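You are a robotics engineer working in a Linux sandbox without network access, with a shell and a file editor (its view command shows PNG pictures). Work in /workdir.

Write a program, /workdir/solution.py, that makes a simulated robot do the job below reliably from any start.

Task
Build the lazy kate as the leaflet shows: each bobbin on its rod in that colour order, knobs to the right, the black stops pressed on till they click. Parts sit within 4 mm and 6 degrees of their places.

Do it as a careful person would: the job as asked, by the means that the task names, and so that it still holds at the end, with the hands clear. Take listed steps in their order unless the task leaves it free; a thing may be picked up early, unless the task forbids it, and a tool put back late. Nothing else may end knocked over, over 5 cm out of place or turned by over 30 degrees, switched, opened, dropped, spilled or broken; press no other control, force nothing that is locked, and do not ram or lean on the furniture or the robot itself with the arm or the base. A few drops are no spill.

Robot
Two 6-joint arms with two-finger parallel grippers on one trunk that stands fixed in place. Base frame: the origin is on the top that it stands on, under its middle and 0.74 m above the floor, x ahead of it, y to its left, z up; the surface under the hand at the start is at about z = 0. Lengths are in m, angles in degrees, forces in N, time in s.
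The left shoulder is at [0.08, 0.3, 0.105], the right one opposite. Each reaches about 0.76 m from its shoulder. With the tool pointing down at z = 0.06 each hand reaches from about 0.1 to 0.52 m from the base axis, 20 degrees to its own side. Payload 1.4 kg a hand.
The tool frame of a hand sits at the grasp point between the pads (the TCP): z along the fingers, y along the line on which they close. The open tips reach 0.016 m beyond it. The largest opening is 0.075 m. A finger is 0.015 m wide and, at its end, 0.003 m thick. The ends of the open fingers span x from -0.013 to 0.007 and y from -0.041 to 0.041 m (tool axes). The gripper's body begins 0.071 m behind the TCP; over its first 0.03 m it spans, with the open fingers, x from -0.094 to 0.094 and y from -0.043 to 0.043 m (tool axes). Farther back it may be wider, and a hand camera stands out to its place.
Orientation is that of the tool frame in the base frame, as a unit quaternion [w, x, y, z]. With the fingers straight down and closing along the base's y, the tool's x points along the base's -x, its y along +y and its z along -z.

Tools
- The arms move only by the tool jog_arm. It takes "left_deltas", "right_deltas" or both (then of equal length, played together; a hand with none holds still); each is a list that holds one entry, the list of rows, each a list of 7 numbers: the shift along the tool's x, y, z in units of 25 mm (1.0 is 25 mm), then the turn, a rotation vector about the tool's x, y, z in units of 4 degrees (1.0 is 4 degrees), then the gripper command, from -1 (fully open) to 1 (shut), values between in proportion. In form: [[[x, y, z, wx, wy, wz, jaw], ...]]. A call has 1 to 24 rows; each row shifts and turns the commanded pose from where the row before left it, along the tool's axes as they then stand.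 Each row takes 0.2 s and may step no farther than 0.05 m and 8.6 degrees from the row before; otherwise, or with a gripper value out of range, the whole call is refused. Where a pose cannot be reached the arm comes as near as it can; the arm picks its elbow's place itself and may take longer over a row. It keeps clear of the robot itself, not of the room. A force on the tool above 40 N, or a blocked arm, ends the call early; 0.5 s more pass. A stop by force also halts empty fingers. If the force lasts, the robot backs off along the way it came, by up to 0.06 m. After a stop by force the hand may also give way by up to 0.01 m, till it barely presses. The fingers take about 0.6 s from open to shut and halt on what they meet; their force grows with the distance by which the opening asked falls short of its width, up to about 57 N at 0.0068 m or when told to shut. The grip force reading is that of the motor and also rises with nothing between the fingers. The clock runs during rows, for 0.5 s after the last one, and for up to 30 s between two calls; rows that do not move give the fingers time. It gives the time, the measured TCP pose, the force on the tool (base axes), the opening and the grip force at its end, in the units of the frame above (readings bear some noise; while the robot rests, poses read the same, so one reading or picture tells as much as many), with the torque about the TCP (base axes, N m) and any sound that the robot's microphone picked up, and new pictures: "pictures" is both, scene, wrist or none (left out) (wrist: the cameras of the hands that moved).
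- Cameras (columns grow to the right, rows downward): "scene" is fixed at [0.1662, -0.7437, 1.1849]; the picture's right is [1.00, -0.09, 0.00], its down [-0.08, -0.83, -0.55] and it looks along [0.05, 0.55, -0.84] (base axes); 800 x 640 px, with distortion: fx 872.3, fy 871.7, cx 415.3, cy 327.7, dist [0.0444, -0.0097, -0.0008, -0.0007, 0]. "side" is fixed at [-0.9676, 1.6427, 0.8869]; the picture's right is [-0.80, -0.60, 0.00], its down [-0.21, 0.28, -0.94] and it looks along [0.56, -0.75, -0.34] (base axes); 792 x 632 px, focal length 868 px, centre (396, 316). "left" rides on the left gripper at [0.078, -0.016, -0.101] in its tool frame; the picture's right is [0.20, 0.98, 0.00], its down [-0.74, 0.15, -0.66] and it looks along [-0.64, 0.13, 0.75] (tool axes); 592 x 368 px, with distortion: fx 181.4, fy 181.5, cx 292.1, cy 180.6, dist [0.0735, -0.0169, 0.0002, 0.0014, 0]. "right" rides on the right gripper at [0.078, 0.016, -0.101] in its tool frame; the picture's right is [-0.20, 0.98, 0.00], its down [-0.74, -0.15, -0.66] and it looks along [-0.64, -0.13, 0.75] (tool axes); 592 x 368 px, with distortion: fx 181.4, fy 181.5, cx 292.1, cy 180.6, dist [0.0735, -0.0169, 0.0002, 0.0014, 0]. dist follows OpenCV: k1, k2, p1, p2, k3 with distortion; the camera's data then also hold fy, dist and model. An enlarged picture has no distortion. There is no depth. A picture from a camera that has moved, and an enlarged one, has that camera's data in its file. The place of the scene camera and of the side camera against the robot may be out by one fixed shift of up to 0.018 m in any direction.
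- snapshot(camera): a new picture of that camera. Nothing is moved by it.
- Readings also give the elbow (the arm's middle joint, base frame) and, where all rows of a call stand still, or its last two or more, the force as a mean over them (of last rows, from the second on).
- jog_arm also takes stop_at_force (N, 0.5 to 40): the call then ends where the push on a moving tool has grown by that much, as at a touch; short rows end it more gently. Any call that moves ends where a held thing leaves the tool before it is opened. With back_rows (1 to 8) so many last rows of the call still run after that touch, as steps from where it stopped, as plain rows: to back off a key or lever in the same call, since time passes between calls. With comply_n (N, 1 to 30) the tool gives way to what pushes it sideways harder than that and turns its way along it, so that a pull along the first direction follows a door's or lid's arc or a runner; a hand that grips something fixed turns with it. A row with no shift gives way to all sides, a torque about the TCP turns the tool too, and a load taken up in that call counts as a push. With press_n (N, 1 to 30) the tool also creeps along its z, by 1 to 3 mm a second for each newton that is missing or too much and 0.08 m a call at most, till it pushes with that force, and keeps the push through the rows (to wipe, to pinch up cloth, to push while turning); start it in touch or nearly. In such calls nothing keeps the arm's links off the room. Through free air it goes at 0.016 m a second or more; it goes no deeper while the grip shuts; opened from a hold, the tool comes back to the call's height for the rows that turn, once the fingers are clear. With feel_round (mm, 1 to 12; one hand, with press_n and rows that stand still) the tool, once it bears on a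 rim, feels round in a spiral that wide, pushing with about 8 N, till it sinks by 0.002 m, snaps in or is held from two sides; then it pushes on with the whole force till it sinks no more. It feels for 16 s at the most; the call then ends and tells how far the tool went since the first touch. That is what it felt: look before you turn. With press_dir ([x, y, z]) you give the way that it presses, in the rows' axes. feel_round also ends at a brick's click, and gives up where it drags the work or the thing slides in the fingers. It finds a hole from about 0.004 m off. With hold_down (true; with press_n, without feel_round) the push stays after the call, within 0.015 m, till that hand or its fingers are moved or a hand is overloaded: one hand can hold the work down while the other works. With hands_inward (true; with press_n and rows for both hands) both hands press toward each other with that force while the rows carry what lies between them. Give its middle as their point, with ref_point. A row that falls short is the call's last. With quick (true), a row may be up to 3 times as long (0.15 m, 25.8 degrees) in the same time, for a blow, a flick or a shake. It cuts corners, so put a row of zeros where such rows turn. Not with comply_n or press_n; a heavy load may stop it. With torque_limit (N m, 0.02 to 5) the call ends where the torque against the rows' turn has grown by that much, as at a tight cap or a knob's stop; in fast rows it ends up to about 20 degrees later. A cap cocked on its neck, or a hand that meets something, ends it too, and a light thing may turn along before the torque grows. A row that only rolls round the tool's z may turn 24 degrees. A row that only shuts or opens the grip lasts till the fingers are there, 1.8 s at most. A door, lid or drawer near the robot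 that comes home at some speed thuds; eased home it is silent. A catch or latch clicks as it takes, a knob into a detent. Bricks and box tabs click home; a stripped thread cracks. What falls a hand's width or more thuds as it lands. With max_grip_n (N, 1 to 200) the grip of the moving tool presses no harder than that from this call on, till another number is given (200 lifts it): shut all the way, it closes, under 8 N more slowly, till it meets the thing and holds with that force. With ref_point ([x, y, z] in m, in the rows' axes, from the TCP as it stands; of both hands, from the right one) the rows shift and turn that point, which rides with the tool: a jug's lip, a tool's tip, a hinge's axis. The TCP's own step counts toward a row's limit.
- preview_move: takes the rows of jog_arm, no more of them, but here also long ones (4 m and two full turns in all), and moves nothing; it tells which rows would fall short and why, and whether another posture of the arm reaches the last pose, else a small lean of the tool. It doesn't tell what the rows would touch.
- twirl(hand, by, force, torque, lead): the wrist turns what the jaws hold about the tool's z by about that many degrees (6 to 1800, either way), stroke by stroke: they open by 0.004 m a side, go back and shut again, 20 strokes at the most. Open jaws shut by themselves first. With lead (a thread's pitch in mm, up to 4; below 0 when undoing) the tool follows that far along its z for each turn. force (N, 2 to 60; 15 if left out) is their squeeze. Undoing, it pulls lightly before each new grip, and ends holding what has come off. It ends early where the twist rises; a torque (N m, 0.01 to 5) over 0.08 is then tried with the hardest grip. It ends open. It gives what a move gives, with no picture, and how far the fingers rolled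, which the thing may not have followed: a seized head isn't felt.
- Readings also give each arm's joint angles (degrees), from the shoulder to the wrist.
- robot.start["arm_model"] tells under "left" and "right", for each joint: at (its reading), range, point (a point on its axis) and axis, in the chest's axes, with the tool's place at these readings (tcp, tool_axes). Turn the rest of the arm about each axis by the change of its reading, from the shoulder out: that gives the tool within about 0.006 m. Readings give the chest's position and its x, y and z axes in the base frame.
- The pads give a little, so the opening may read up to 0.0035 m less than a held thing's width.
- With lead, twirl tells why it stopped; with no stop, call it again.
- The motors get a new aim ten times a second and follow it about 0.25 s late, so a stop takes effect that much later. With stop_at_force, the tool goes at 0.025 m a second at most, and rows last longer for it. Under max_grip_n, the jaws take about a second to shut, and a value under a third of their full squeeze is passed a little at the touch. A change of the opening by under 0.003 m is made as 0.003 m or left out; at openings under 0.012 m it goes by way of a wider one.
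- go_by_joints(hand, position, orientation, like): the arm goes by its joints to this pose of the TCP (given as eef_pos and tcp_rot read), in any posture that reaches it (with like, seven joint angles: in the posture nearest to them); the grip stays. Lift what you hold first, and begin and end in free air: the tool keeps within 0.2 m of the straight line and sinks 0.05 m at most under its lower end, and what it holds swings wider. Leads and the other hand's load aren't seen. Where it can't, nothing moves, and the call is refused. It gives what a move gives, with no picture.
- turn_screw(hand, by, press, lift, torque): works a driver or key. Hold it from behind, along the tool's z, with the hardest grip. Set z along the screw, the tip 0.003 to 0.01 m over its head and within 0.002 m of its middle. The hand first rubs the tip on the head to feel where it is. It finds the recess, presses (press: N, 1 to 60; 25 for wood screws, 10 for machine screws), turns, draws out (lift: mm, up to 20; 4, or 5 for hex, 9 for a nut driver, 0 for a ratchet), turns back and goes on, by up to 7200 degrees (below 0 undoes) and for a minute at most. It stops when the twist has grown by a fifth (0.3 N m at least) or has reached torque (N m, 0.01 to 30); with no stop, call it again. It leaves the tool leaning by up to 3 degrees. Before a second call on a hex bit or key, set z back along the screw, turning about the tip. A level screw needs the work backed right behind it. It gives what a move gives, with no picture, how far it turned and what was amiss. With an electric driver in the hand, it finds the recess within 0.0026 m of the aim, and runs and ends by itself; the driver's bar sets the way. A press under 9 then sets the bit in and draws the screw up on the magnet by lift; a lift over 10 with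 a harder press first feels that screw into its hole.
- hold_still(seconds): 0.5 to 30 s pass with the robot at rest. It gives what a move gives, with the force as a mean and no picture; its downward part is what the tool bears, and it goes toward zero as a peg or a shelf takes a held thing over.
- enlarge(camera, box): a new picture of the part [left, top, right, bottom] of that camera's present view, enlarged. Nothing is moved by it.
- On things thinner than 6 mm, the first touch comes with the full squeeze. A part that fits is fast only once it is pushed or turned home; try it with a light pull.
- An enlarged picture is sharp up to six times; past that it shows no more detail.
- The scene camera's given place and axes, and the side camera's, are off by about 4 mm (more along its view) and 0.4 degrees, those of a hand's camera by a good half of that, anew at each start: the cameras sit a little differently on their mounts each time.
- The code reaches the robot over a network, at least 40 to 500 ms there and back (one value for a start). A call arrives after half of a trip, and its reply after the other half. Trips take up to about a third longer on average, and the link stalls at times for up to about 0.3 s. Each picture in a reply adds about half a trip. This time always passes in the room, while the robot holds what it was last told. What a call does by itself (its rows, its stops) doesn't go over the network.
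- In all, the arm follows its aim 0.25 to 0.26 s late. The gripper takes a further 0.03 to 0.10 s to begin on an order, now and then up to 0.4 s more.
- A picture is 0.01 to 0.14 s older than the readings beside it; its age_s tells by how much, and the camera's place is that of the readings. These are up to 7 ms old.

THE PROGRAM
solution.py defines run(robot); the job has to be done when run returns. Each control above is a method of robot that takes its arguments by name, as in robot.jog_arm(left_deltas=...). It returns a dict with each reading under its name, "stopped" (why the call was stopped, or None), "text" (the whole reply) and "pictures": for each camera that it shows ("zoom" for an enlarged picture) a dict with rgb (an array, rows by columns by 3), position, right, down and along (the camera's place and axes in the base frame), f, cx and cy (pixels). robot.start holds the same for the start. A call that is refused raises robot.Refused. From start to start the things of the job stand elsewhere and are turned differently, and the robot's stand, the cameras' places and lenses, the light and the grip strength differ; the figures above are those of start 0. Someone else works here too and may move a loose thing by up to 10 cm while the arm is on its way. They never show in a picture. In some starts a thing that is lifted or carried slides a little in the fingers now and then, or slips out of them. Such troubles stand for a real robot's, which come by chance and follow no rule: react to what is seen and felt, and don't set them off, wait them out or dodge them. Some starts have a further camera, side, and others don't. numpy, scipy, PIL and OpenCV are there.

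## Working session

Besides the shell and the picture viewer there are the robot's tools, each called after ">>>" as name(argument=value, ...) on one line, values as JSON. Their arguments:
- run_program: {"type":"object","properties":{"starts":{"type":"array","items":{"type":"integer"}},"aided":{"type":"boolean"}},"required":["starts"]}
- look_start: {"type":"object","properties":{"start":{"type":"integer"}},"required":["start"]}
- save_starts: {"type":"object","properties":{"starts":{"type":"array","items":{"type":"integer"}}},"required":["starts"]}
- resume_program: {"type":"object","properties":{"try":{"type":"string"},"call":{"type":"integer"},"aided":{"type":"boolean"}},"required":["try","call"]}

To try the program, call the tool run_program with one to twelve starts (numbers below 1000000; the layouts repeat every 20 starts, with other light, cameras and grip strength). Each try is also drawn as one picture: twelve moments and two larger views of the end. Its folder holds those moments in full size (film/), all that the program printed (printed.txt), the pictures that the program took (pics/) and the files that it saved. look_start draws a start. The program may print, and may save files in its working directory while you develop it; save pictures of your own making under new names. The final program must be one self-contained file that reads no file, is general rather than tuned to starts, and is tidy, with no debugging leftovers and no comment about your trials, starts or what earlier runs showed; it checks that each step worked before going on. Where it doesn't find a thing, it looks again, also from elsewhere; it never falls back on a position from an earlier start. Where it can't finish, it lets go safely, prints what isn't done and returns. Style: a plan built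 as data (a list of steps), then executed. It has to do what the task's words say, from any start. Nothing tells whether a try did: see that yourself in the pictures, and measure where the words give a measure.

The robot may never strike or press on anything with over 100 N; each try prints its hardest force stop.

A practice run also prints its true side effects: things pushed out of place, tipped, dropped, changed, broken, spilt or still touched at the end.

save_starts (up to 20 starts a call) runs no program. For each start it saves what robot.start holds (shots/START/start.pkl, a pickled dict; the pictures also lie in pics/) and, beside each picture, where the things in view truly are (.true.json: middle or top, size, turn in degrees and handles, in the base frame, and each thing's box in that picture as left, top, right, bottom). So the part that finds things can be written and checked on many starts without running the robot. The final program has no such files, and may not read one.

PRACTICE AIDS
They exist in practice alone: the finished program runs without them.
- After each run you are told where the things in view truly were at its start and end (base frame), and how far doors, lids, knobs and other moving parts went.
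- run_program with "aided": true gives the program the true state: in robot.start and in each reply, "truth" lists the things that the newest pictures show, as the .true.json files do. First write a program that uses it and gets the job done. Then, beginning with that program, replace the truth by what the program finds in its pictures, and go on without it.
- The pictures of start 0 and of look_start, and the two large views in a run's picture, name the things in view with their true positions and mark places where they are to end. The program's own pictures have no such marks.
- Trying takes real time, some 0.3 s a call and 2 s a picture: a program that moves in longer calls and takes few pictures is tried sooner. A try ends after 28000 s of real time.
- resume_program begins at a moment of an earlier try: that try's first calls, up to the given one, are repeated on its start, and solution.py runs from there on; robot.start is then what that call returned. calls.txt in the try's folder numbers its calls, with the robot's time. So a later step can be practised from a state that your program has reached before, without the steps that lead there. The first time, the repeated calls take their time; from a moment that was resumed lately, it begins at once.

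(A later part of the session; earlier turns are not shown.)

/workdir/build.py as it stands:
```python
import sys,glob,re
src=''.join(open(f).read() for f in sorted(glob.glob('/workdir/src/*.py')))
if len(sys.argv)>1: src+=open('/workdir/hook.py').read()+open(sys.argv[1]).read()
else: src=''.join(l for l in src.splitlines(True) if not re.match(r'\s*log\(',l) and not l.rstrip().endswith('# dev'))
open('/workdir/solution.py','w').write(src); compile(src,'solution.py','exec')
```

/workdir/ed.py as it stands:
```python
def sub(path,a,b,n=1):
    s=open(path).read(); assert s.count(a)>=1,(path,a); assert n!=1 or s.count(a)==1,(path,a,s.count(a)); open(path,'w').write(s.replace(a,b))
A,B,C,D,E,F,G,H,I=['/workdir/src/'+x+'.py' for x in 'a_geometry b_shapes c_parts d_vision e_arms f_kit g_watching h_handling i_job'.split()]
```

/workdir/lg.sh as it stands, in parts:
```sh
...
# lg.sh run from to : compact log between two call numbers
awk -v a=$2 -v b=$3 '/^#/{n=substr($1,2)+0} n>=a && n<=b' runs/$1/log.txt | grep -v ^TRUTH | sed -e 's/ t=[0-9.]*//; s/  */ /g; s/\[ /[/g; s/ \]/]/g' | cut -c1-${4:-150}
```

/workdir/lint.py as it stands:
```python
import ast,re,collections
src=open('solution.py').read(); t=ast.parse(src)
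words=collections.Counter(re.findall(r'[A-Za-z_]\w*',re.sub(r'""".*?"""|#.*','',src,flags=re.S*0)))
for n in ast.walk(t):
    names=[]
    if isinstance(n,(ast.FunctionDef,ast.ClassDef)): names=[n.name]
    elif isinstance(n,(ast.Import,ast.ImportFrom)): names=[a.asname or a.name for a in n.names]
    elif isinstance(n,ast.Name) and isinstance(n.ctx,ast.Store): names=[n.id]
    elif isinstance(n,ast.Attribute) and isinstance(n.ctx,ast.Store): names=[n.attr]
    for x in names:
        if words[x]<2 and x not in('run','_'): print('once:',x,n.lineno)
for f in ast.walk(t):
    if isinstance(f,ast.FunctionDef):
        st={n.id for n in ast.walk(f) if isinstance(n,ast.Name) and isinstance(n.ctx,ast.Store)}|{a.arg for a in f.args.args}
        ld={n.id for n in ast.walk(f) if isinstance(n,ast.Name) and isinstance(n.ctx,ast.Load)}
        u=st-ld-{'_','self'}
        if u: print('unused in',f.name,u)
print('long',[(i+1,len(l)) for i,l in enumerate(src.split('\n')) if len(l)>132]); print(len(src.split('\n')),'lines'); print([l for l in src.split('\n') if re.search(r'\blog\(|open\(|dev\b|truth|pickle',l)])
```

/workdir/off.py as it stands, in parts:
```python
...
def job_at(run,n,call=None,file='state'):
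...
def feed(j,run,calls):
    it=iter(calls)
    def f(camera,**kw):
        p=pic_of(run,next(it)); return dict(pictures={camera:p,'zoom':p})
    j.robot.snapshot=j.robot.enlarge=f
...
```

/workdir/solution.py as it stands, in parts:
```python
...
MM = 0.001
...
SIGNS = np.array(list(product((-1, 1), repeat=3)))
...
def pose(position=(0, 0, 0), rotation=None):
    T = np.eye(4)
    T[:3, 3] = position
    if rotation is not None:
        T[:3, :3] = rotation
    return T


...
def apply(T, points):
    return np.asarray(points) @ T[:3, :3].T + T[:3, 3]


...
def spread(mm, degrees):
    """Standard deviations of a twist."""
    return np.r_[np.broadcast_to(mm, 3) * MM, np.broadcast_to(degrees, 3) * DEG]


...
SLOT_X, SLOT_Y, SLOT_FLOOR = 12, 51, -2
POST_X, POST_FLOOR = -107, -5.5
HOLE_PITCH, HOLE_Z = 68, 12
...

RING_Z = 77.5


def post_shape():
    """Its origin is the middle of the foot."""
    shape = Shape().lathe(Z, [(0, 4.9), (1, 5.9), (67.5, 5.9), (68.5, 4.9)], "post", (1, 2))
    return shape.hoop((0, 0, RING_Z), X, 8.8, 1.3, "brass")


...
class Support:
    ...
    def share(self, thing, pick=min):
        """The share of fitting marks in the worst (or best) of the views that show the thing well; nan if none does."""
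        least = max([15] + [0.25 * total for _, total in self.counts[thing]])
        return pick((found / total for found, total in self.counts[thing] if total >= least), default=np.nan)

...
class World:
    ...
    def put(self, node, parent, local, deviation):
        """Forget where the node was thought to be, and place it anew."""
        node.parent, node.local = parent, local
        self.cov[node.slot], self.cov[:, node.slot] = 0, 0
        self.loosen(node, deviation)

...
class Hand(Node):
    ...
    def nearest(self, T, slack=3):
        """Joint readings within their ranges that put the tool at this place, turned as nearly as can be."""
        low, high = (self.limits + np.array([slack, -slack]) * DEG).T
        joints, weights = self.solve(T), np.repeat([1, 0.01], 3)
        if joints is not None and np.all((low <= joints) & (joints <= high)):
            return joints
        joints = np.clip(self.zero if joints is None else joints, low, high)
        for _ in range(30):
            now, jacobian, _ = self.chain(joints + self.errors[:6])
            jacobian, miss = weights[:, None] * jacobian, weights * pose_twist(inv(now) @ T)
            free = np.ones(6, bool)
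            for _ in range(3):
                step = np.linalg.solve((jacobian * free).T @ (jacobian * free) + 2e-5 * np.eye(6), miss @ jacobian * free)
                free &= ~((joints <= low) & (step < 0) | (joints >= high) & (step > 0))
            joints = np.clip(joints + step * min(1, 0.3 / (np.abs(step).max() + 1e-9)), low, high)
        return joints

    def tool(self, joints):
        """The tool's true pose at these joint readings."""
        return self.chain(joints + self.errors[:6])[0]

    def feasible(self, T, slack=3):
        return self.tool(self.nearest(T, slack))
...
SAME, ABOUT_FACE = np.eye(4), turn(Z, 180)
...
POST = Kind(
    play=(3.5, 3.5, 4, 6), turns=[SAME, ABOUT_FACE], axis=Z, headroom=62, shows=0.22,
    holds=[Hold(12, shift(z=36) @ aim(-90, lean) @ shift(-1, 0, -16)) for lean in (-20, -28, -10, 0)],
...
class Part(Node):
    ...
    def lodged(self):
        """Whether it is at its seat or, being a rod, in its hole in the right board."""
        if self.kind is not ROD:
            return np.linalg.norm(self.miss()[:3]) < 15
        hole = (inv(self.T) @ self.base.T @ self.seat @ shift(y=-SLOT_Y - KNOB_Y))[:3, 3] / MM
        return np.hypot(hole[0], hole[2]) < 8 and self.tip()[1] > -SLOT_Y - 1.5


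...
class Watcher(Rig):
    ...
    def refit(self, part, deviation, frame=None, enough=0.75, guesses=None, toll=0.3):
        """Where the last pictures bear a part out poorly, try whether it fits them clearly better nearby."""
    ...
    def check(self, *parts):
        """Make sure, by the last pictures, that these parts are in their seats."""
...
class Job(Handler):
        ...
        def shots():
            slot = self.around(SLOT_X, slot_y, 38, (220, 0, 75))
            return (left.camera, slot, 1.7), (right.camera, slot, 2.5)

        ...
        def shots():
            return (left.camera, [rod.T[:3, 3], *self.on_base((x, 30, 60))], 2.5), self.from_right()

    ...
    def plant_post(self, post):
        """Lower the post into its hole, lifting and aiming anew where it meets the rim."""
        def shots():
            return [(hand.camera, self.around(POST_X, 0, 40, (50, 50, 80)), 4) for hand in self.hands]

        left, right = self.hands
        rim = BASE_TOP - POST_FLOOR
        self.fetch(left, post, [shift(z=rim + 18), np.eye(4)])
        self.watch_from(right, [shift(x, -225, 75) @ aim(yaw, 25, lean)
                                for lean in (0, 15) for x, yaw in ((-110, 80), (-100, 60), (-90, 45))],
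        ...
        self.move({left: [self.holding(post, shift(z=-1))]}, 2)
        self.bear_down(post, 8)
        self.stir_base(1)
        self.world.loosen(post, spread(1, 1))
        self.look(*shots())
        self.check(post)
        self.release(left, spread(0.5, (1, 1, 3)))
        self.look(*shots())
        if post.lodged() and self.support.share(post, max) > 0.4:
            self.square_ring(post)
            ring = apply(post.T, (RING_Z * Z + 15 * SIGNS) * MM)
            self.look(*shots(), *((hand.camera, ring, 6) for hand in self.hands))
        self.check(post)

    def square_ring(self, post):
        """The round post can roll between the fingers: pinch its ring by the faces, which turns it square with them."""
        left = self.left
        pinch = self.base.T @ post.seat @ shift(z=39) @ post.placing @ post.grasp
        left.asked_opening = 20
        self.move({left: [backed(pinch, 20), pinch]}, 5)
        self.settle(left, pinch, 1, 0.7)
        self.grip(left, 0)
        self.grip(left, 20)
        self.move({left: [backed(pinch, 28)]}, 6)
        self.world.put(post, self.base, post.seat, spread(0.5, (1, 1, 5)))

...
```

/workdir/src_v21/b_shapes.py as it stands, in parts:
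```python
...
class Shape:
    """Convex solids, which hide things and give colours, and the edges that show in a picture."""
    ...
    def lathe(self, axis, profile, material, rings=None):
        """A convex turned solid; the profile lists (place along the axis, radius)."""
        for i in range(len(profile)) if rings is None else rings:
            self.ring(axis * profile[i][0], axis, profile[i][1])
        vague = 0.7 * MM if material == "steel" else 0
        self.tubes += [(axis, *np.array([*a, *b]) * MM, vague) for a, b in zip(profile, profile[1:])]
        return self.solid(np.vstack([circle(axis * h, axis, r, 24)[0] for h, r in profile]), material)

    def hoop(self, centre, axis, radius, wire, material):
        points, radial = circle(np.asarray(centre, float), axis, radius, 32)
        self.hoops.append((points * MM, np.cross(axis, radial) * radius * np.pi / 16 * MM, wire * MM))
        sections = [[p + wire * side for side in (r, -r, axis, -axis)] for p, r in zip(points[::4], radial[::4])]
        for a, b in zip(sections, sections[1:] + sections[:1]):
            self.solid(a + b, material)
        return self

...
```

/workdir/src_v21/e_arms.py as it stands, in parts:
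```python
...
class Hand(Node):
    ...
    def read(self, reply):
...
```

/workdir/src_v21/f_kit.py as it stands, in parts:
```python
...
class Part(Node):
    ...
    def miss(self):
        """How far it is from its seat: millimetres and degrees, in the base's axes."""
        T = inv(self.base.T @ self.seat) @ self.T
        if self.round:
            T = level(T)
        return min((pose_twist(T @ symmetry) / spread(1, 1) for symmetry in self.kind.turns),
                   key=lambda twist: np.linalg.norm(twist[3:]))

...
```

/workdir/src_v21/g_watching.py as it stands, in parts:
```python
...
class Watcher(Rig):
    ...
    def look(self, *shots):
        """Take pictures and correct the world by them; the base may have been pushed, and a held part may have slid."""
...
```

>>> run_program(starts=[174,183,172,182,175,178], aided=true)

```text
start 174: the program ran to its end; ended at 133 s after 97 calls; force stops 0; side effects: none; picture: runs/033_start174/film.png
truly, at the start (base frame, m): kate side board middle [0.317, 0.24, 0.039], turned -90.0 degrees; kate side board middle [0.317, 0.3, 0.039], turned -90.0 degrees; red plying bobbin middle [0.411, 0.07, 0.035], turned 0.0 degrees; bobbin rod middle [0.242, -0.408, 0.027], turned -178.0 degrees; yellow plying bobbin middle [0.231, 0.07, 0.035], turned 0.0 degrees; bobbin rod middle [0.317, -0.408, 0.027], turned -178.0 degrees; teal plying bobbin middle [0.321, 0.07, 0.035], turned 0.0 degrees; bobbin rod middle [0.392, -0.408, 0.027], turned -178.0 degrees; yarn guide post middle [0.407, 0.17, 0.054], turned -90.0 degrees; rod stop middle [0.219, 0.17, 0.019], turned 0.0 degrees; rod stop middle [0.274, 0.17, 0.019], turned 0.0 degrees; rod stop middle [0.329, 0.17, 0.019], turned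 0.0 degrees; yellow t-shirt middle [0.286, 0.48, 0.032], its own corners (two of the hem, then the upper outer ends) [[0.29, 0.401, 0.001], [0.282, 0.473, 0.001], [0.384, 0.529, 0.001], [0.209, 0.425, 0.001]], the middle of its top edge [0.308, 0.564, 0.005], 20% lying open; lazy kate leaflet middle [0.581, -0.136, 0.133], turned -89.0 degrees; lazy kate base middle [0.315, -0.095, 0.018], turned -90.0 degrees; lazy kate kit board middle [0.317, -0.095, 0.014], turned -90.0 degrees
truly, at the end (base frame, m): kate side board middle [0.317, 0.24, 0.039], turned -90.0 degrees; kate side board middle [0.317, 0.3, 0.039], turned -90.0 degrees; red plying bobbin middle [0.411, 0.07, 0.035], turned 0.0 degrees; bobbin rod middle [0.24, -0.407, 0.027], turned 179.0 degrees; yellow plying bobbin middle [0.231, 0.07, 0.035], turned 0.0 degrees; bobbin rod middle [0.315, -0.407, 0.027], turned 179.0 degrees; teal plying bobbin middle [0.321, 0.07, 0.035], turned 0.0 degrees; bobbin rod middle [0.39, -0.407, 0.027], turned 179.0 degrees; yarn guide post middle [0.208, -0.095, 0.056], turned -90.0 degrees; rod stop middle [0.219, 0.17, 0.019], turned 0.0 degrees; rod stop middle [0.274, 0.17, 0.019], turned 0.0 degrees; rod stop middle [0.329, 0.17, 0.019], turned 0.0 degrees; lazy kate base middle [0.314, -0.095, 0.018], turned -90.0 degrees; lazy kate kit board middle [0.317, -0.095, 0.014], turned -90.0 degrees; cream napkin middle [0.327, -0.642, 0.022], its own corners [[0.408, -0.572, 0.001], [0.369, -0.693, 0.001], [0.342, -0.757, 0.001], [0.297, -0.587, 0.045]], 24% lying open; lazy kate leaflet middle [0.581, -0.136, 0.133], turned -89.0 degrees
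planted None seen -2.6 true (50, 0.0, [208.0, -95.0, 56.0])
twisted 5.1 seen 5.9 5.9 true (64, 8.0, [208.0, -95.0, 56.0]) [(68, 83), (61, 91), (92, 121), (94, 128)]
  squared: seen -1.9 -1.9 true (75, 0.0, [207.0, -95.0, 56.0]) [(68, 85), (62, 87), (101, 121), (81, 121)]
twisted -9.8 seen -4.3 -4.3 true (88, -7.0, [208.0, -95.0, 56.0]) [(81, 103), (54, 83), (91, 136), (79, 117)]
  squared: seen -2.1 -2.1 true (97, 0.0, [208.0, -95.0, 56.0]) [(72, 85), (54, 83), (92, 121), (76, 117)]

start 183: the program ran to its end; ended at 138 s after 102 calls; force stops 0; side effects: none; picture: runs/033_start183/film.png
truly, at the start (base frame, m): kate side board middle [0.267, 0.29, 0.039], turned -90.0 degrees; kate side board middle [0.267, 0.35, 0.039], turned -90.0 degrees; red plying bobbin middle [0.361, 0.12, 0.035], turned 0.0 degrees; bobbin rod middle [0.192, -0.358, 0.027], turned -178.0 degrees; yellow plying bobbin middle [0.181, 0.12, 0.035], turned 0.0 degrees; bobbin rod middle [0.267, -0.358, 0.027], turned -178.0 degrees; teal plying bobbin middle [0.271, 0.12, 0.035], turned 0.0 degrees; bobbin rod middle [0.342, -0.358, 0.027], turned -178.0 degrees; yarn guide post middle [0.357, 0.22, 0.054], turned -90.0 degrees; rod stop middle [0.169, 0.22, 0.019], turned 0.0 degrees; rod stop middle [0.224, 0.22, 0.019], turned 0.0 degrees; rod stop middle [0.279, 0.22, 0.019], turned 0.0 degrees; lazy kate leaflet middle [0.545, -0.043, 0.133], turned -94.0 degrees; yellow t-shirt middle [0.236, 0.53, 0.032], its own corners (two of the hem, then the upper outer ends) [[0.24, 0.451, 0.001], [0.232, 0.523, 0.001], [0.334, 0.579, 0.001], [0.159, 0.475, 0.001]], the middle of its top edge [0.258, 0.614, 0.005], 20% lying open; lazy kate base middle [0.265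, -0.045, 0.018], turned -90.0 degrees; lazy kate kit board middle [0.267, -0.045, 0.014], turned -90.0 degrees
truly, at the end (base frame, m): kate side board middle [0.267, 0.29, 0.039], turned -90.0 degrees; kate side board middle [0.267, 0.35, 0.039], turned -90.0 degrees; red plying bobbin middle [0.361, 0.12, 0.035], turned 0.0 degrees; bobbin rod middle [0.19, -0.357, 0.027], turned 179.0 degrees; yellow plying bobbin middle [0.181, 0.12, 0.035], turned 0.0 degrees; bobbin rod middle [0.265, -0.357, 0.027], turned 179.0 degrees; teal plying bobbin middle [0.271, 0.12, 0.035], turned 0.0 degrees; bobbin rod middle [0.34, -0.357, 0.027], turned 179.0 degrees; yarn guide post middle [0.158, -0.045, 0.056], turned -90.0 degrees; rod stop middle [0.169, 0.22, 0.019], turned 0.0 degrees; rod stop middle [0.224, 0.22, 0.019], turned 0.0 degrees; lazy kate base middle [0.265, -0.045, 0.018], turned -90.0 degrees; lazy kate kit board middle [0.267, -0.045, 0.014], turned -90.0 degrees; cream napkin middle [0.277, -0.592, 0.022], its own corners [[0.358, -0.522, 0.001], [0.319, -0.643, 0.001], [0.292, -0.707, 0.001], [0.247, -0.537, 0.045]], 24% lying open; lazy kate leaflet middle [0.545, -0.043, 0.133], turned -94.0 degrees
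planted None seen -2.1 true (52, 1.0, [158.0, -45.0, 56.0])
twisted 5.3 seen 5.7 5.7 true (68, 8.0, [158.0, -45.0, 56.0]) [(68, 83), (59, 89), (93, 123), (89, 127)]
  squared: seen -2.4 -2.4 true (78, 0.0, [158.0, -45.0, 56.0]) [(72, 90), (50, 84), (95, 127), (82, 117)]
twisted 7.4 seen 7.1 7.1 true (91, 10.0, [158.0, -45.0, 56.0]) [(65, 83), (61, 91), (88, 124), (92, 128)]
  squared: seen -3.0 -3.0 true (102, 0.0, [158.0, -45.0, 56.0]) [(78, 94), (51, 81), (94, 129), (84, 115)]

start 172: the program ran to its end; ended at 133 s after 101 calls; force stops 0; side effects: none; picture: runs/033_start172/film.png
truly, at the start (base frame, m): kate side board middle [0.317, 0.34, 0.039], turned -90.0 degrees; kate side board middle [0.317, 0.4, 0.039], turned -90.0 degrees; red plying bobbin middle [0.411, 0.17, 0.035], turned 0.0 degrees; bobbin rod middle [0.242, -0.308, 0.027], turned -178.0 degrees; yellow plying bobbin middle [0.231, 0.17, 0.035], turned 0.0 degrees; bobbin rod middle [0.317, -0.308, 0.027], turned -178.0 degrees; teal plying bobbin middle [0.321, 0.17, 0.035], turned 0.0 degrees; bobbin rod middle [0.392, -0.308, 0.027], turned -178.0 degrees; yarn guide post middle [0.407, 0.27, 0.054], turned -90.0 degrees; rod stop middle [0.219, 0.27, 0.019], turned 0.0 degrees; rod stop middle [0.274, 0.27, 0.019], turned 0.0 degrees; rod stop middle [0.329, 0.27, 0.019], turned 0.0 degrees; cream napkin middle [0.327, -0.542, 0.022], its own corners [[0.408, -0.472, 0.001], [0.369, -0.593, 0.001], [0.342, -0.657, 0.001], [0.297, -0.487, 0.045]], 24% lying open; lazy kate leaflet middle [0.582, -0.036, 0.133], turned -88.0 degrees; yellow t-shirt middle [0.286, 0.58, 0.032], its own corners (two of the hem, then the upper outer ends) [[0.29, 0.501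, 0.001], [0.282, 0.573, 0.001], [0.384, 0.629, 0.001], [0.209, 0.525, 0.001]], the middle of its top edge [0.308, 0.664, 0.005], 20% lying open; lazy kate base middle [0.315, 0.005, 0.018], turned -90.0 degrees
truly, at the end (base frame, m): kate side board middle [0.317, 0.34, 0.039], turned -90.0 degrees; kate side board middle [0.317, 0.4, 0.039], turned -90.0 degrees; red plying bobbin middle [0.411, 0.17, 0.035], turned 0.0 degrees; bobbin rod middle [0.24, -0.307, 0.027], turned 179.0 degrees; yellow plying bobbin middle [0.231, 0.17, 0.035], turned 0.0 degrees; bobbin rod middle [0.315, -0.307, 0.027], turned 179.0 degrees; teal plying bobbin middle [0.321, 0.17, 0.035], turned 0.0 degrees; bobbin rod middle [0.39, -0.307, 0.027], turned 179.0 degrees; yarn guide post middle [0.208, 0.005, 0.056], turned -90.0 degrees; rod stop middle [0.219, 0.27, 0.019], turned 0.0 degrees; rod stop middle [0.274, 0.27, 0.019], turned 0.0 degrees; rod stop middle [0.329, 0.27, 0.019], turned 0.0 degrees; lazy kate base middle [0.315, 0.005, 0.018], turned -90.0 degrees; lazy kate kit board middle [0.317, 0.005, 0.014], turned -90.0 degrees; cream napkin middle [0.327, -0.542, 0.022], its own corners [[0.408, -0.472, 0.001], [0.369, -0.593, 0.001], [0.342, -0.657, 0.001], [0.297, -0.487, 0.045]], 24% lying open; lazy kate leaflet middle [0.582, -0.036, 0.133], turned -88.0 degrees
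planted None seen -1.6 true (53, 0.0, [208.0, 5.0, 56.0])
twisted 6.1 seen 6.5 6.5 true (66, 8.0, [208.0, 5.0, 56.0]) [(65, 84), (53, 82), (98, 122), (79, 116)]
  squared: seen -2.3 -2.3 true (76, 0.0, [208.0, 5.0, 56.0]) [(70, 87), (44, 71), (95, 121), (67, 103)]
twisted 13.5 seen 10.4 14.4 true (89, 16.0, [208.0, 4.0, 56.0]) [(68, 86), (60, 84), (97, 124), (90, 121)]
  squared: seen -2.1 -2.1 true (101, 0.0, [208.0, 5.0, 56.0]) [(64, 87), (47, 73), (95, 121), (68, 102)]

start 182: the program ran to its end; ended at 137 s after 101 calls; force stops 0; side effects: none; picture: runs/033_start182/film.png
truly, at the start (base frame, m): kate side board middle [0.317, 0.34, 0.039], turned -90.0 degrees; kate side board middle [0.317, 0.4, 0.039], turned -90.0 degrees; red plying bobbin middle [0.411, 0.17, 0.035], turned 0.0 degrees; bobbin rod middle [0.242, -0.308, 0.027], turned -178.0 degrees; yellow plying bobbin middle [0.231, 0.17, 0.035], turned 0.0 degrees; bobbin rod middle [0.317, -0.308, 0.027], turned -178.0 degrees; teal plying bobbin middle [0.321, 0.17, 0.035], turned 0.0 degrees; bobbin rod middle [0.392, -0.308, 0.027], turned -178.0 degrees; yarn guide post middle [0.407, 0.27, 0.054], turned -90.0 degrees; rod stop middle [0.219, 0.27, 0.019], turned 0.0 degrees; rod stop middle [0.274, 0.27, 0.019], turned 0.0 degrees; rod stop middle [0.329, 0.27, 0.019], turned 0.0 degrees; cream napkin middle [0.327, -0.542, 0.022], its own corners [[0.408, -0.472, 0.001], [0.369, -0.593, 0.001], [0.342, -0.657, 0.001], [0.297, -0.487, 0.045]], 24% lying open; yellow t-shirt middle [0.286, 0.58, 0.032], its own corners (two of the hem, then the upper outer ends) [[0.29, 0.501, 0.001], [0.282, 0.573, 0.001], [0.384, 0.629, 0.001], [0.209, 0.525, 0.001]],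 the middle of its top edge [0.308, 0.664, 0.005], 20% lying open; lazy kate base middle [0.315, 0.005, 0.018], turned -90.0 degrees; lazy kate kit board middle [0.317, 0.005, 0.014], turned -90.0 degrees
truly, at the end (base frame, m): kate side board middle [0.317, 0.34, 0.039], turned -90.0 degrees; kate side board middle [0.317, 0.4, 0.039], turned -90.0 degrees; red plying bobbin middle [0.411, 0.17, 0.035], turned 0.0 degrees; bobbin rod middle [0.24, -0.307, 0.027], turned 179.0 degrees; yellow plying bobbin middle [0.231, 0.17, 0.035], turned 0.0 degrees; bobbin rod middle [0.315, -0.307, 0.027], turned 179.0 degrees; teal plying bobbin middle [0.321, 0.17, 0.035], turned 0.0 degrees; bobbin rod middle [0.39, -0.307, 0.027], turned 179.0 degrees; yarn guide post middle [0.208, 0.005, 0.056], turned -90.0 degrees; rod stop middle [0.219, 0.27, 0.019], turned 0.0 degrees; rod stop middle [0.274, 0.27, 0.019], turned 0.0 degrees; rod stop middle [0.329, 0.27, 0.019], turned 0.0 degrees; lazy kate base middle [0.315, 0.005, 0.018], turned -90.0 degrees; lazy kate kit board middle [0.317, 0.005, 0.014], turned -90.0 degrees; cream napkin middle [0.327, -0.542, 0.022], its own corners [[0.408, -0.472, 0.001], [0.369, -0.593, 0.001], [0.342, -0.657, 0.001], [0.297, -0.487, 0.045]], 24% lying open; lazy kate leaflet middle [0.616, -0.02, 0.133], turned -91.0 degrees
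planted None seen -2.6 true (53, 0.0, [208.0, 5.0, 56.0])
twisted 6.6 seen 13.0 13.0 true (66, 16.0, [208.0, 5.0, 56.0]) [(72, 86), (61, 81), (96, 126), (92, 116)]
  squared: seen -2.4 -2.4 true (77, 0.0, [208.0, 5.0, 56.0]) [(72, 91), (47, 72), (92, 125), (78, 103)]
twisted 11.3 seen 16.6 16.6 true (90, 20.0, [208.0, 5.0, 56.0]) [(62, 81), (60, 81), (89, 120), (93, 119)]
  squared: seen -0.9 -0.9 true (101, 0.0, [208.0, 5.0, 56.0]) [(71, 86), (51, 78), (88, 122), (79, 109)]

start 175: the program ran to its end; ended at 137 s after 110 calls; force stops 0; side effects: none; picture: runs/033_start175/film.png
truly, at the start (base frame, m): kate side board middle [0.317, 0.39, 0.039], turned -90.0 degrees; kate side board middle [0.317, 0.45, 0.039], turned -90.0 degrees; red plying bobbin middle [0.411, 0.22, 0.035], turned 0.0 degrees; bobbin rod middle [0.242, -0.258, 0.027], turned -178.0 degrees; yellow plying bobbin middle [0.231, 0.22, 0.035], turned 0.0 degrees; bobbin rod middle [0.317, -0.258, 0.027], turned -178.0 degrees; teal plying bobbin middle [0.321, 0.22, 0.035], turned 0.0 degrees; bobbin rod middle [0.392, -0.258, 0.027], turned -178.0 degrees; yarn guide post middle [0.407, 0.32, 0.054], turned -90.0 degrees; rod stop middle [0.219, 0.32, 0.019], turned 0.0 degrees; rod stop middle [0.274, 0.32, 0.019], turned 0.0 degrees; rod stop middle [0.329, 0.32, 0.019], turned 0.0 degrees; cream napkin middle [0.327, -0.492, 0.022], its own corners [[0.408, -0.422, 0.001], [0.369, -0.543, 0.001], [0.342, -0.607, 0.001], [0.297, -0.437, 0.045]], 24% lying open; lazy kate base middle [0.315, 0.055, 0.018], turned -90.0 degrees; lazy kate kit board middle [0.317, 0.055, 0.014], turned -90.0 degrees; lazy kate leaflet middle [0.615, 0.062, 0.133], turned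 -85.0 degrees
truly, at the end (base frame, m): kate side board middle [0.317, 0.39, 0.039], turned -90.0 degrees; kate side board middle [0.317, 0.45, 0.039], turned -90.0 degrees; red plying bobbin middle [0.411, 0.22, 0.035], turned 0.0 degrees; bobbin rod middle [0.24, -0.257, 0.027], turned 179.0 degrees; yellow plying bobbin middle [0.231, 0.22, 0.035], turned 0.0 degrees; bobbin rod middle [0.315, -0.257, 0.027], turned 179.0 degrees; teal plying bobbin middle [0.321, 0.22, 0.035], turned 0.0 degrees; bobbin rod middle [0.39, -0.257, 0.027], turned 179.0 degrees; yarn guide post middle [0.208, 0.055, 0.056], turned -90.0 degrees; rod stop middle [0.219, 0.32, 0.019], turned 0.0 degrees; rod stop middle [0.274, 0.32, 0.019], turned 0.0 degrees; rod stop middle [0.329, 0.32, 0.019], turned 0.0 degrees; lazy kate base middle [0.315, 0.055, 0.018], turned -90.0 degrees; lazy kate kit board middle [0.317, 0.055, 0.014], turned -90.0 degrees; cream napkin middle [0.327, -0.492, 0.022], its own corners [[0.408, -0.422, 0.001], [0.369, -0.543, 0.001], [0.342, -0.607, 0.001], [0.297, -0.437, 0.045]], 24% lying open; lazy kate leaflet middle [0.615, 0.062, 0.133], turned -85.0 degrees
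planted None seen -1.6 true (59, 0.0, [208.0, 55.0, 56.0])
twisted -5.1 seen 0.6 0.6 true (72, 4.0, [208.0, 55.0, 56.0]) [(76, 90), (11, 17), (98, 128), (15, 22)]
  squared: seen -2.9 -2.9 true (82, -1.0, [208.0, 55.0, 56.0]) [(77, 90), (12, 17), (92, 126), (14, 23)]
twisted 14.4 seen 13.7 13.7 true (98, 16.0, [207.0, 55.0, 56.0]) [(67, 82), (12, 19), (92, 120), (17, 24)]
  squared: seen -2.7 -2.7 true (110, 0.0, [208.0, 55.0, 56.0]) [(77, 91), (14, 18), (92, 125), (15, 23)]

start 178: the program ran to its end; ended at 159 s after 112 calls; force stops 0; side effects: none; picture: runs/033_start178/film.png
truly, at the start (base frame, m): kate side board middle [0.267, 0.29, 0.039], turned -90.0 degrees; kate side board middle [0.267, 0.35, 0.039], turned -90.0 degrees; red plying bobbin middle [0.361, 0.12, 0.035], turned 0.0 degrees; bobbin rod middle [0.192, -0.358, 0.027], turned -178.0 degrees; yellow plying bobbin middle [0.181, 0.12, 0.035], turned 0.0 degrees; bobbin rod middle [0.267, -0.358, 0.027], turned -178.0 degrees; teal plying bobbin middle [0.271, 0.12, 0.035], turned 0.0 degrees; bobbin rod middle [0.342, -0.358, 0.027], turned -178.0 degrees; yarn guide post middle [0.357, 0.22, 0.054], turned -90.0 degrees; rod stop middle [0.169, 0.22, 0.019], turned 0.0 degrees; rod stop middle [0.224, 0.22, 0.019], turned 0.0 degrees; rod stop middle [0.279, 0.22, 0.019], turned 0.0 degrees; lazy kate leaflet middle [0.544, -0.056, 0.133], turned -86.0 degrees; yellow t-shirt middle [0.236, 0.53, 0.032], its own corners (two of the hem, then the upper outer ends) [[0.24, 0.451, 0.001], [0.232, 0.523, 0.001], [0.334, 0.579, 0.001], [0.159, 0.475, 0.001]], the middle of its top edge [0.258, 0.614, 0.005], 20% lying open; lazy kate base middle [0.265, -0.045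, 0.018], turned -90.0 degrees; lazy kate kit board middle [0.267, -0.045, 0.014], turned -90.0 degrees
truly, at the end (base frame, m): kate side board middle [0.267, 0.29, 0.039], turned -90.0 degrees; kate side board middle [0.267, 0.35, 0.039], turned -90.0 degrees; red plying bobbin middle [0.361, 0.12, 0.035], turned 0.0 degrees; bobbin rod middle [0.19, -0.357, 0.027], turned 179.0 degrees; yellow plying bobbin middle [0.181, 0.12, 0.035], turned 0.0 degrees; bobbin rod middle [0.265, -0.357, 0.027], turned 179.0 degrees; teal plying bobbin middle [0.271, 0.12, 0.035], turned 0.0 degrees; bobbin rod middle [0.34, -0.357, 0.027], turned 179.0 degrees; yarn guide post middle [0.158, -0.045, 0.056], turned -90.0 degrees; rod stop middle [0.169, 0.22, 0.019], turned 0.0 degrees; rod stop middle [0.224, 0.22, 0.019], turned 0.0 degrees; rod stop middle [0.279, 0.22, 0.019], turned 0.0 degrees; lazy kate base middle [0.265, -0.045, 0.018], turned -90.0 degrees; lazy kate kit board middle [0.267, -0.045, 0.014], turned -90.0 degrees; cream napkin middle [0.277, -0.592, 0.022], its own corners [[0.358, -0.522, 0.001], [0.319, -0.643, 0.001], [0.292, -0.707, 0.001], [0.247, -0.537, 0.045]], 24% lying open; lazy kate leaflet middle [0.544, -0.056, 0.133], turned -86.0 degrees
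planted None seen -2.2 true (67, 0.0, [158.0, -45.0, 56.0])
twisted 4.4 seen 4.4 4.4 true (81, 6.0, [158.0, -45.0, 56.0]) [(68, 85), (65, 93), (90, 120), (95, 129)]
  squared: seen 0.2 0.2 true (90, 3.0, [158.0, -45.0, 56.0]) [(69, 85), (53, 89), (92, 120), (89, 125)]
twisted 12.9 seen 12.7 12.7 true (103, 15.0, [158.0, -45.0, 56.0]) [(71, 88), (65, 93), (89, 125), (93, 129)]
  squared: seen -2.5 -2.5 true (112, 0.0, [158.0, -45.0, 56.0]) [(73, 90), (54, 83), (90, 124), (83, 115)]
```

```bash
cd /workdir; python3 -c "
import cv2,glob,numpy as np
fs=['runs/033_start174/fit/097_2left.png','runs/033_start174/fit/097_3right.png']
ims=[cv2.imread(f) for f in fs]; print([i.shape for i in ims])
cv2.imwrite('view/p.png',cv2.resize(np.hstack([i[40:340,150:450] for i in ims]),None,fx=2.5,fy=2.5,interpolation=cv2.INTER_CUBIC))"; grep -n "hoops" -A6 src/b_shapes.py | sed -n 1,60p; ls runs/033_start174/looks | tail -4; grep -h "l2 at.* w [0-3]\.[0-9]" runs/033_start17[48]/log.txt | cut -c1-170
```

```text
[(373, 592, 3), (373, 592, 3)]
32:        self.solids, self.hulls, self.edges, self.tubes, self.hoops = [], [], [], [], []
33-
34-    def solid(self, corners, material):
35-        corners = np.asarray(corners, float) * MM
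36-        hull = ConvexHull(corners)
37-        self.hulls.append(hull)
38-        planes = np.unique(hull.equations.round(6), axis=0)
--
76:        self.hoops.append((points * MM, np.cross(axis, radial) * radius * np.pi / 16 * MM, wire * MM))
77-        sections = [[p + wire * side for side in (r, -r, axis, -axis)] for p, r in zip(points[::4], radial[::4])]
78-        for a, b in zip(sections, sections[1:] + sections[:1]):
79-            self.solid(a + b, material)
80-        return self
81-
82-    @cached_property
--
140:        for points, steps, wire in self.hoops:
141-            rows += [np.c_[points + side * unit(np.cross(steps, eye - points)), steps] for side in (-wire, wire)]
142-        return np.vstack([np.pad(block, ((0, 0), (0, 12 - block.shape[1]))) for block in rows])
143-
144-    def hits(self, eye, rays):
145-        """For each solid that some rays may meet: those rays, where they enter it and its core, and the face."""
146-        for planes, centre, radius, material in self.solids:
look_075.pkl
look_078.pkl
look_088.pkl
look_097.pkl
#44 t=71.7  | l2 at [205.2 -94.8 102. ] off [-0.6  1.  -0.8  0.   0.2 -0.3] F [ 0.9 -0.1  0.7] w 2.4
#69 t=102.0  | l2 at [205.9 -95.  103.7] off [-0.4  1.8  1.8  0.4 -0.   0.3] F [ 1.1 -1.6  1.8] w 2.0
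#91 t=129.0  | l2 at [204.7 -95.4 104.1] off [-1.1  0.1  1.9  0.3  0.3 -0.3] F [-0.5  2.1 -0.5] w 2.0
#61 t=96.8  | l2 at [159.3 -41.  103.1] off [-0.6  0.7  1.2  0.3 -0.3  0.1] F [-1.5  3.1  0.6] w 2.2
#84 t=125.8  | l2 at [159.6 -40.5 102.6] off [ 0.6  1.1 -0.2  0.  -0.2  0.1] F [ 0.5 -3.4  1.6] w 2.2
#106 t=154.7  | l2 at [159.3 -40.7 102.1] off [-0.6  1.6 -0.1  0.3 -0.2  0.1] F [ 2.  -2.4  0.6] w 2.2
```

View /workdir/view/p.png

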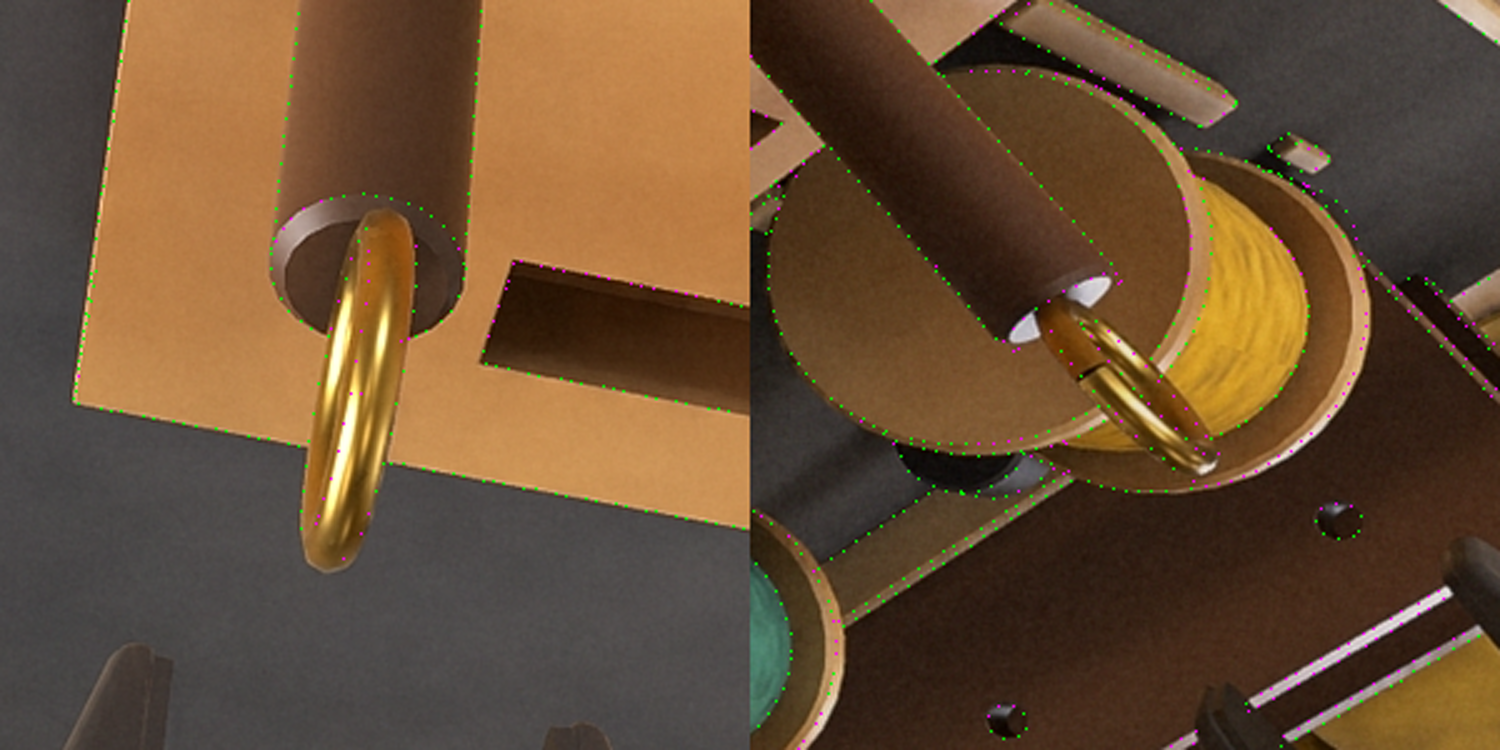

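```bash
cd /workdir && export OMP_NUM_THREADS=1 OPENBLAS_NUM_THREADS=1; cat > t25.py <<'EOF'
exec(open('off.py').read())
log=lambda *a:None
cases=[('033_start174',97,0),('033_start174',88,-7),('033_start183',102,0),('033_start172',101,0),('033_start172',66,8),('033_start182',101,0),('033_start178',90,3),('033_start175',110,0)]
for z,R,w in eval(sys.argv[1]):
    out=[];sh=[]
    for run,n,true in cases:
        j=job_at(run,n,file='looks/look'); post=j.parts['post']
        post.shape=Shape().lathe(Z, [(0, 4.9), (1, 5.9), (67.5, 5.9), (68.5, 4.9)], "post", (1, 2)).hoop((0,0,z),X,R,w,"brass")
        feed(j,run,range(n-3,n+1)); j.look(*((h.camera,) for h in j.hands*2))
        out.append(post.miss()[5]-true); sh.append(sum(a for a,b in j.support.counts[post][2:])/sum(b for a,b in j.support.counts[post][2:]))
    print(z,R,w,np.array(out),round(np.mean(sh),3),flush=True)
EOF
(timeout 150 python3 t25.py "[(77.5,8.8,1.3),(78.4,8.0,1.6),(77.5,8.5,1.6),(78,8.5,1.6)]" > o1.txt 2>&1 &  timeout 150 python3 t25.py "[(77.5,8.8,1.6),(77,8.5,1.8),(78,8.0,1.8),(77.5,9,1.5)]" > o2.txt 2>&1; wait); cat o1.txt o2.txt
```

```text
77.5 8.8 1.3 [-2.2  1.  -3.  -2.3 -1.7 -1.4 -2.6 -2.7] 0.727
78.4 8.0 1.6 [-0.1 -0.6 -1.1 -1.2  0.5 -0.5 -0.5 -1.4] 0.793
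77.5 8.5 1.6 [ 0.1 -0.2 -0.9 -0.7  0.4  0.1 -0.4 -0.9] 0.806
78 8.5 1.6 [ 0.1 -0.3 -0.9 -0.5  0.4  0.1 -0.4 -0.9] 0.803
77.5 8.8 1.6 [ 0.1 -0.2 -0.6 -0.5  0.2  0.2 -0.4 -0.5] 0.798
77 8.5 1.8 [ 0.4  0.4 -0.1  0.4  1.1  0.8  0.   0.6] 0.762
78 8.0 1.8 [ 0.6  0.2 -0.2 -0.   1.5  0.8  0.4  0.2] 0.778
77.5 9 1.5 [ 0.1 -0.4 -0.7 -0.3 -0.2  0.1 -0.7 -0.6] 0.799
```

```bash
cd /workdir && export OMP_NUM_THREADS=1 OPENBLAS_NUM_THREADS=1; cat > e9.py <<'EOF'
from ed import *
sub(C, "X, 8.8, 1.3, ", "X, 8.6, 1.6, ")
sub(C, 'RING_Z = 77.5\n\n\ndef post_shape():', 'def post_shape():')
sub(C, 'POST_X, POST_FLOOR = -107, -5.5', 'POST_X, POST_FLOOR, RING_Z = -107, -5.5, 77.5')
sub(F, "play=(3.5, 3.5, 4, 6), turns=[SAME, ABOUT_FACE], axis=Z", "play=(3.5, 3.5, 4, 5), turns=[SAME, ABOUT_FACE], axis=Z")
sub(I, '''        if post.lodged() and self.support.share(post, max) > 0.4:
            self.square_ring(post)
            ring = apply(post.T, (RING_Z * Z + 15 * SIGNS) * MM)
            self.look(*shots(), *((hand.camera, ring, 6) for hand in self.hands))
        self.check(post)
''', '''        for _ in range(3):
            if np.linalg.norm(post.miss()[:3]) > 4 or not self.support.share(post, max) > 0.4:
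                break
            self.square_ring(post)
            ring = apply(post.T, (RING_Z * Z + 15 * SIGNS) * MM)
            self.look(*shots(), *((hand.camera, ring, 6) for hand in self.hands))
            self.refit(post, spread(1, (1, 1, 8)))
            if abs(post.miss()[5]) < 3:
                break
        self.check(post)
''')
sub(I, "self.world.put(post, self.base, post.seat, spread(0.5, (1, 1, 5)))", "self.world.put(post, self.base, pose(post.local[:3, 3]), spread(0.7, (1, 1, 5)))")
sub(I, '"""Lower the post into its hole, lifting and aiming anew where it meets the rim."""', '"""Lower the post into its hole, lifting and aiming anew where it meets the rim, and square its ring."""')
EOF
python3 e9.py && python3 build.py && python3 lint.py | cut -c1-200; cp solution.py final_v3.py; mkdir -p src_v22; cp src/* src_v22/
grep -n "SETBACK" runs/032_*/log.txt; grep -B14 -A3 "SETBACK push the far" runs/032_start174/log.txt | grep -v "^#[0-9]* t=[0-9.]* camera" | sed -e 's/ t=[0-9.]*//; s/  */ /g; s/\[ /[/g; s/ \]/]/g' | cut -c1-200; grep "check far rod" runs/032_start174/log.txt; for s in 172 174 182 183; do echo $s $(grep -c "heard.*\(snap\|click\)" runs/032_start$s/log.txt) thuds $(grep -c thud runs/032_start$s/log.txt); done; timeout 100 python3 fake.py 0 | tail -3 | cut -c1-200; cmp solution.py final_v3.py
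```

```text
once: __len__ 524
long []
2157 lines
['    log = np.log(np.asarray(rgb, np.float32) + 12)', '    return np.clip(np.log((0.9 * this_edge + 0.1 * any_edge + 1e-9) / (0.3 * plain + 0.7 * any_edge + 1e-9)) + 1, -2, 4)', '        self.faces =
runs/032_start174/log.txt:240:SETBACK push the far rod home the far rod isn't seen in its place
runs/032_start174/log.txt:641:SETBACK plant the guide post the post isn't seen in its place
runs/032_start183/log.txt:623:SETBACK plant the guide post the post isn't seen in its place
#141 | r6 at [390.8 -172.7 68.6] off [0.3 -2.3 -0.2 -0.1 0.1 0.1] F [-2.9 -2.3 -0.1] w 20.1
#143 fit 0.7s surprise 6.7 bas:166/175,118/185 rigboa:89/101,134/207 lefboa:110/141 teabob:35/38,95/100 farrod:0/5,19/35
#143 fit 0.1s surprise 0.8 farrod:4/7,19/33
#143 fit 0.1s surprise 0.7 farrod:12/29
#143 fit 0.1s surprise 0.6 farrod:11/26
#143 fit 0.1s surprise 0.6 farrod:2/6,16/35
#143 fit 0.1s surprise 1.2 farrod:1/1,11/31
#143 fit 0.1s surprise 0.4 farrod:17/31
#143 fit 0.1s surprise 0.7 farrod:27/38
REFIT far rod [(0, 5), (19, 35)] [(27, 38)] [0. 0.1 0.5 21.5 -0.1 0.1]
#143 fit 0.1s surprise 1.3 farrod:5/5,9/24
#143 fit 0.1s surprise 2.1 farrod:2/3,8/29
#143 fit 0.1s surprise 1.5 farrod:3/4,22/41
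check far rod [0.3 0.5 0.8 21. 0.1 0.3] [(27, 38)]
SETBACK push the far rod home the far rod isn't seen in its place
#144 | r2 at [391.3 -174.3 69.5] off [1.1 -1.9 0.5 -0.1 -0. 0.1] F [-1.9 -0.4 -0.4] w 34.3
#145 | r4 at [392.6 -174.3 99.1] off [1.9 -0.4 0.1 -0. 0.1 -0.] F [1.6 0. -1.4] w 34.3
#146 | r24 at [357.3 -191.6 121.1] off [1. -1.7 1.6 -0.4 0.2 -0.4] F [-3.6 1.2 -1.1] w 34.3
check far rod [ 0.3  0.5  0.8 21.   0.1  0.3] [(27, 38)]
check far rod [ 0.5  2.6  2.5 -1.7 -0.   0.1] [(3, 6), (45, 54)]
check far rod [-0.2 -0.9 -0.4  0.2 -0.  -0.5] [(0, 0), (43, 53)]
check far rod [-0.2 -0.9 -0.4  0.2 -0.  -1.2] [(1, 1), (25, 29)]
172 3 thuds 0
174 3 thuds 0
182 3 thuds 0
183 3 thuds 0
   press_stop ['near rod:g1,r-12,12', 'near stop:g2,r12,12', ('push slack', 'left', 52), ('push slack', 'right', 55)] {'right': array([29., -1.]), 'left': array([6., 3.])} cpu 2.6 sim 332 calls 166 pi
   plant_post ['post:g0,r10,12', ('push slack', 'left', 42)] {'left': array([5., 3.]), 'right': array([20., 10.])} cpu 2.7 sim 365 calls 184 pics 173
   look_over [] {'left': array([28., 12.]), 'right': array([14., 14.])} cpu 0.7 sim 371 calls 186 pics 175
```

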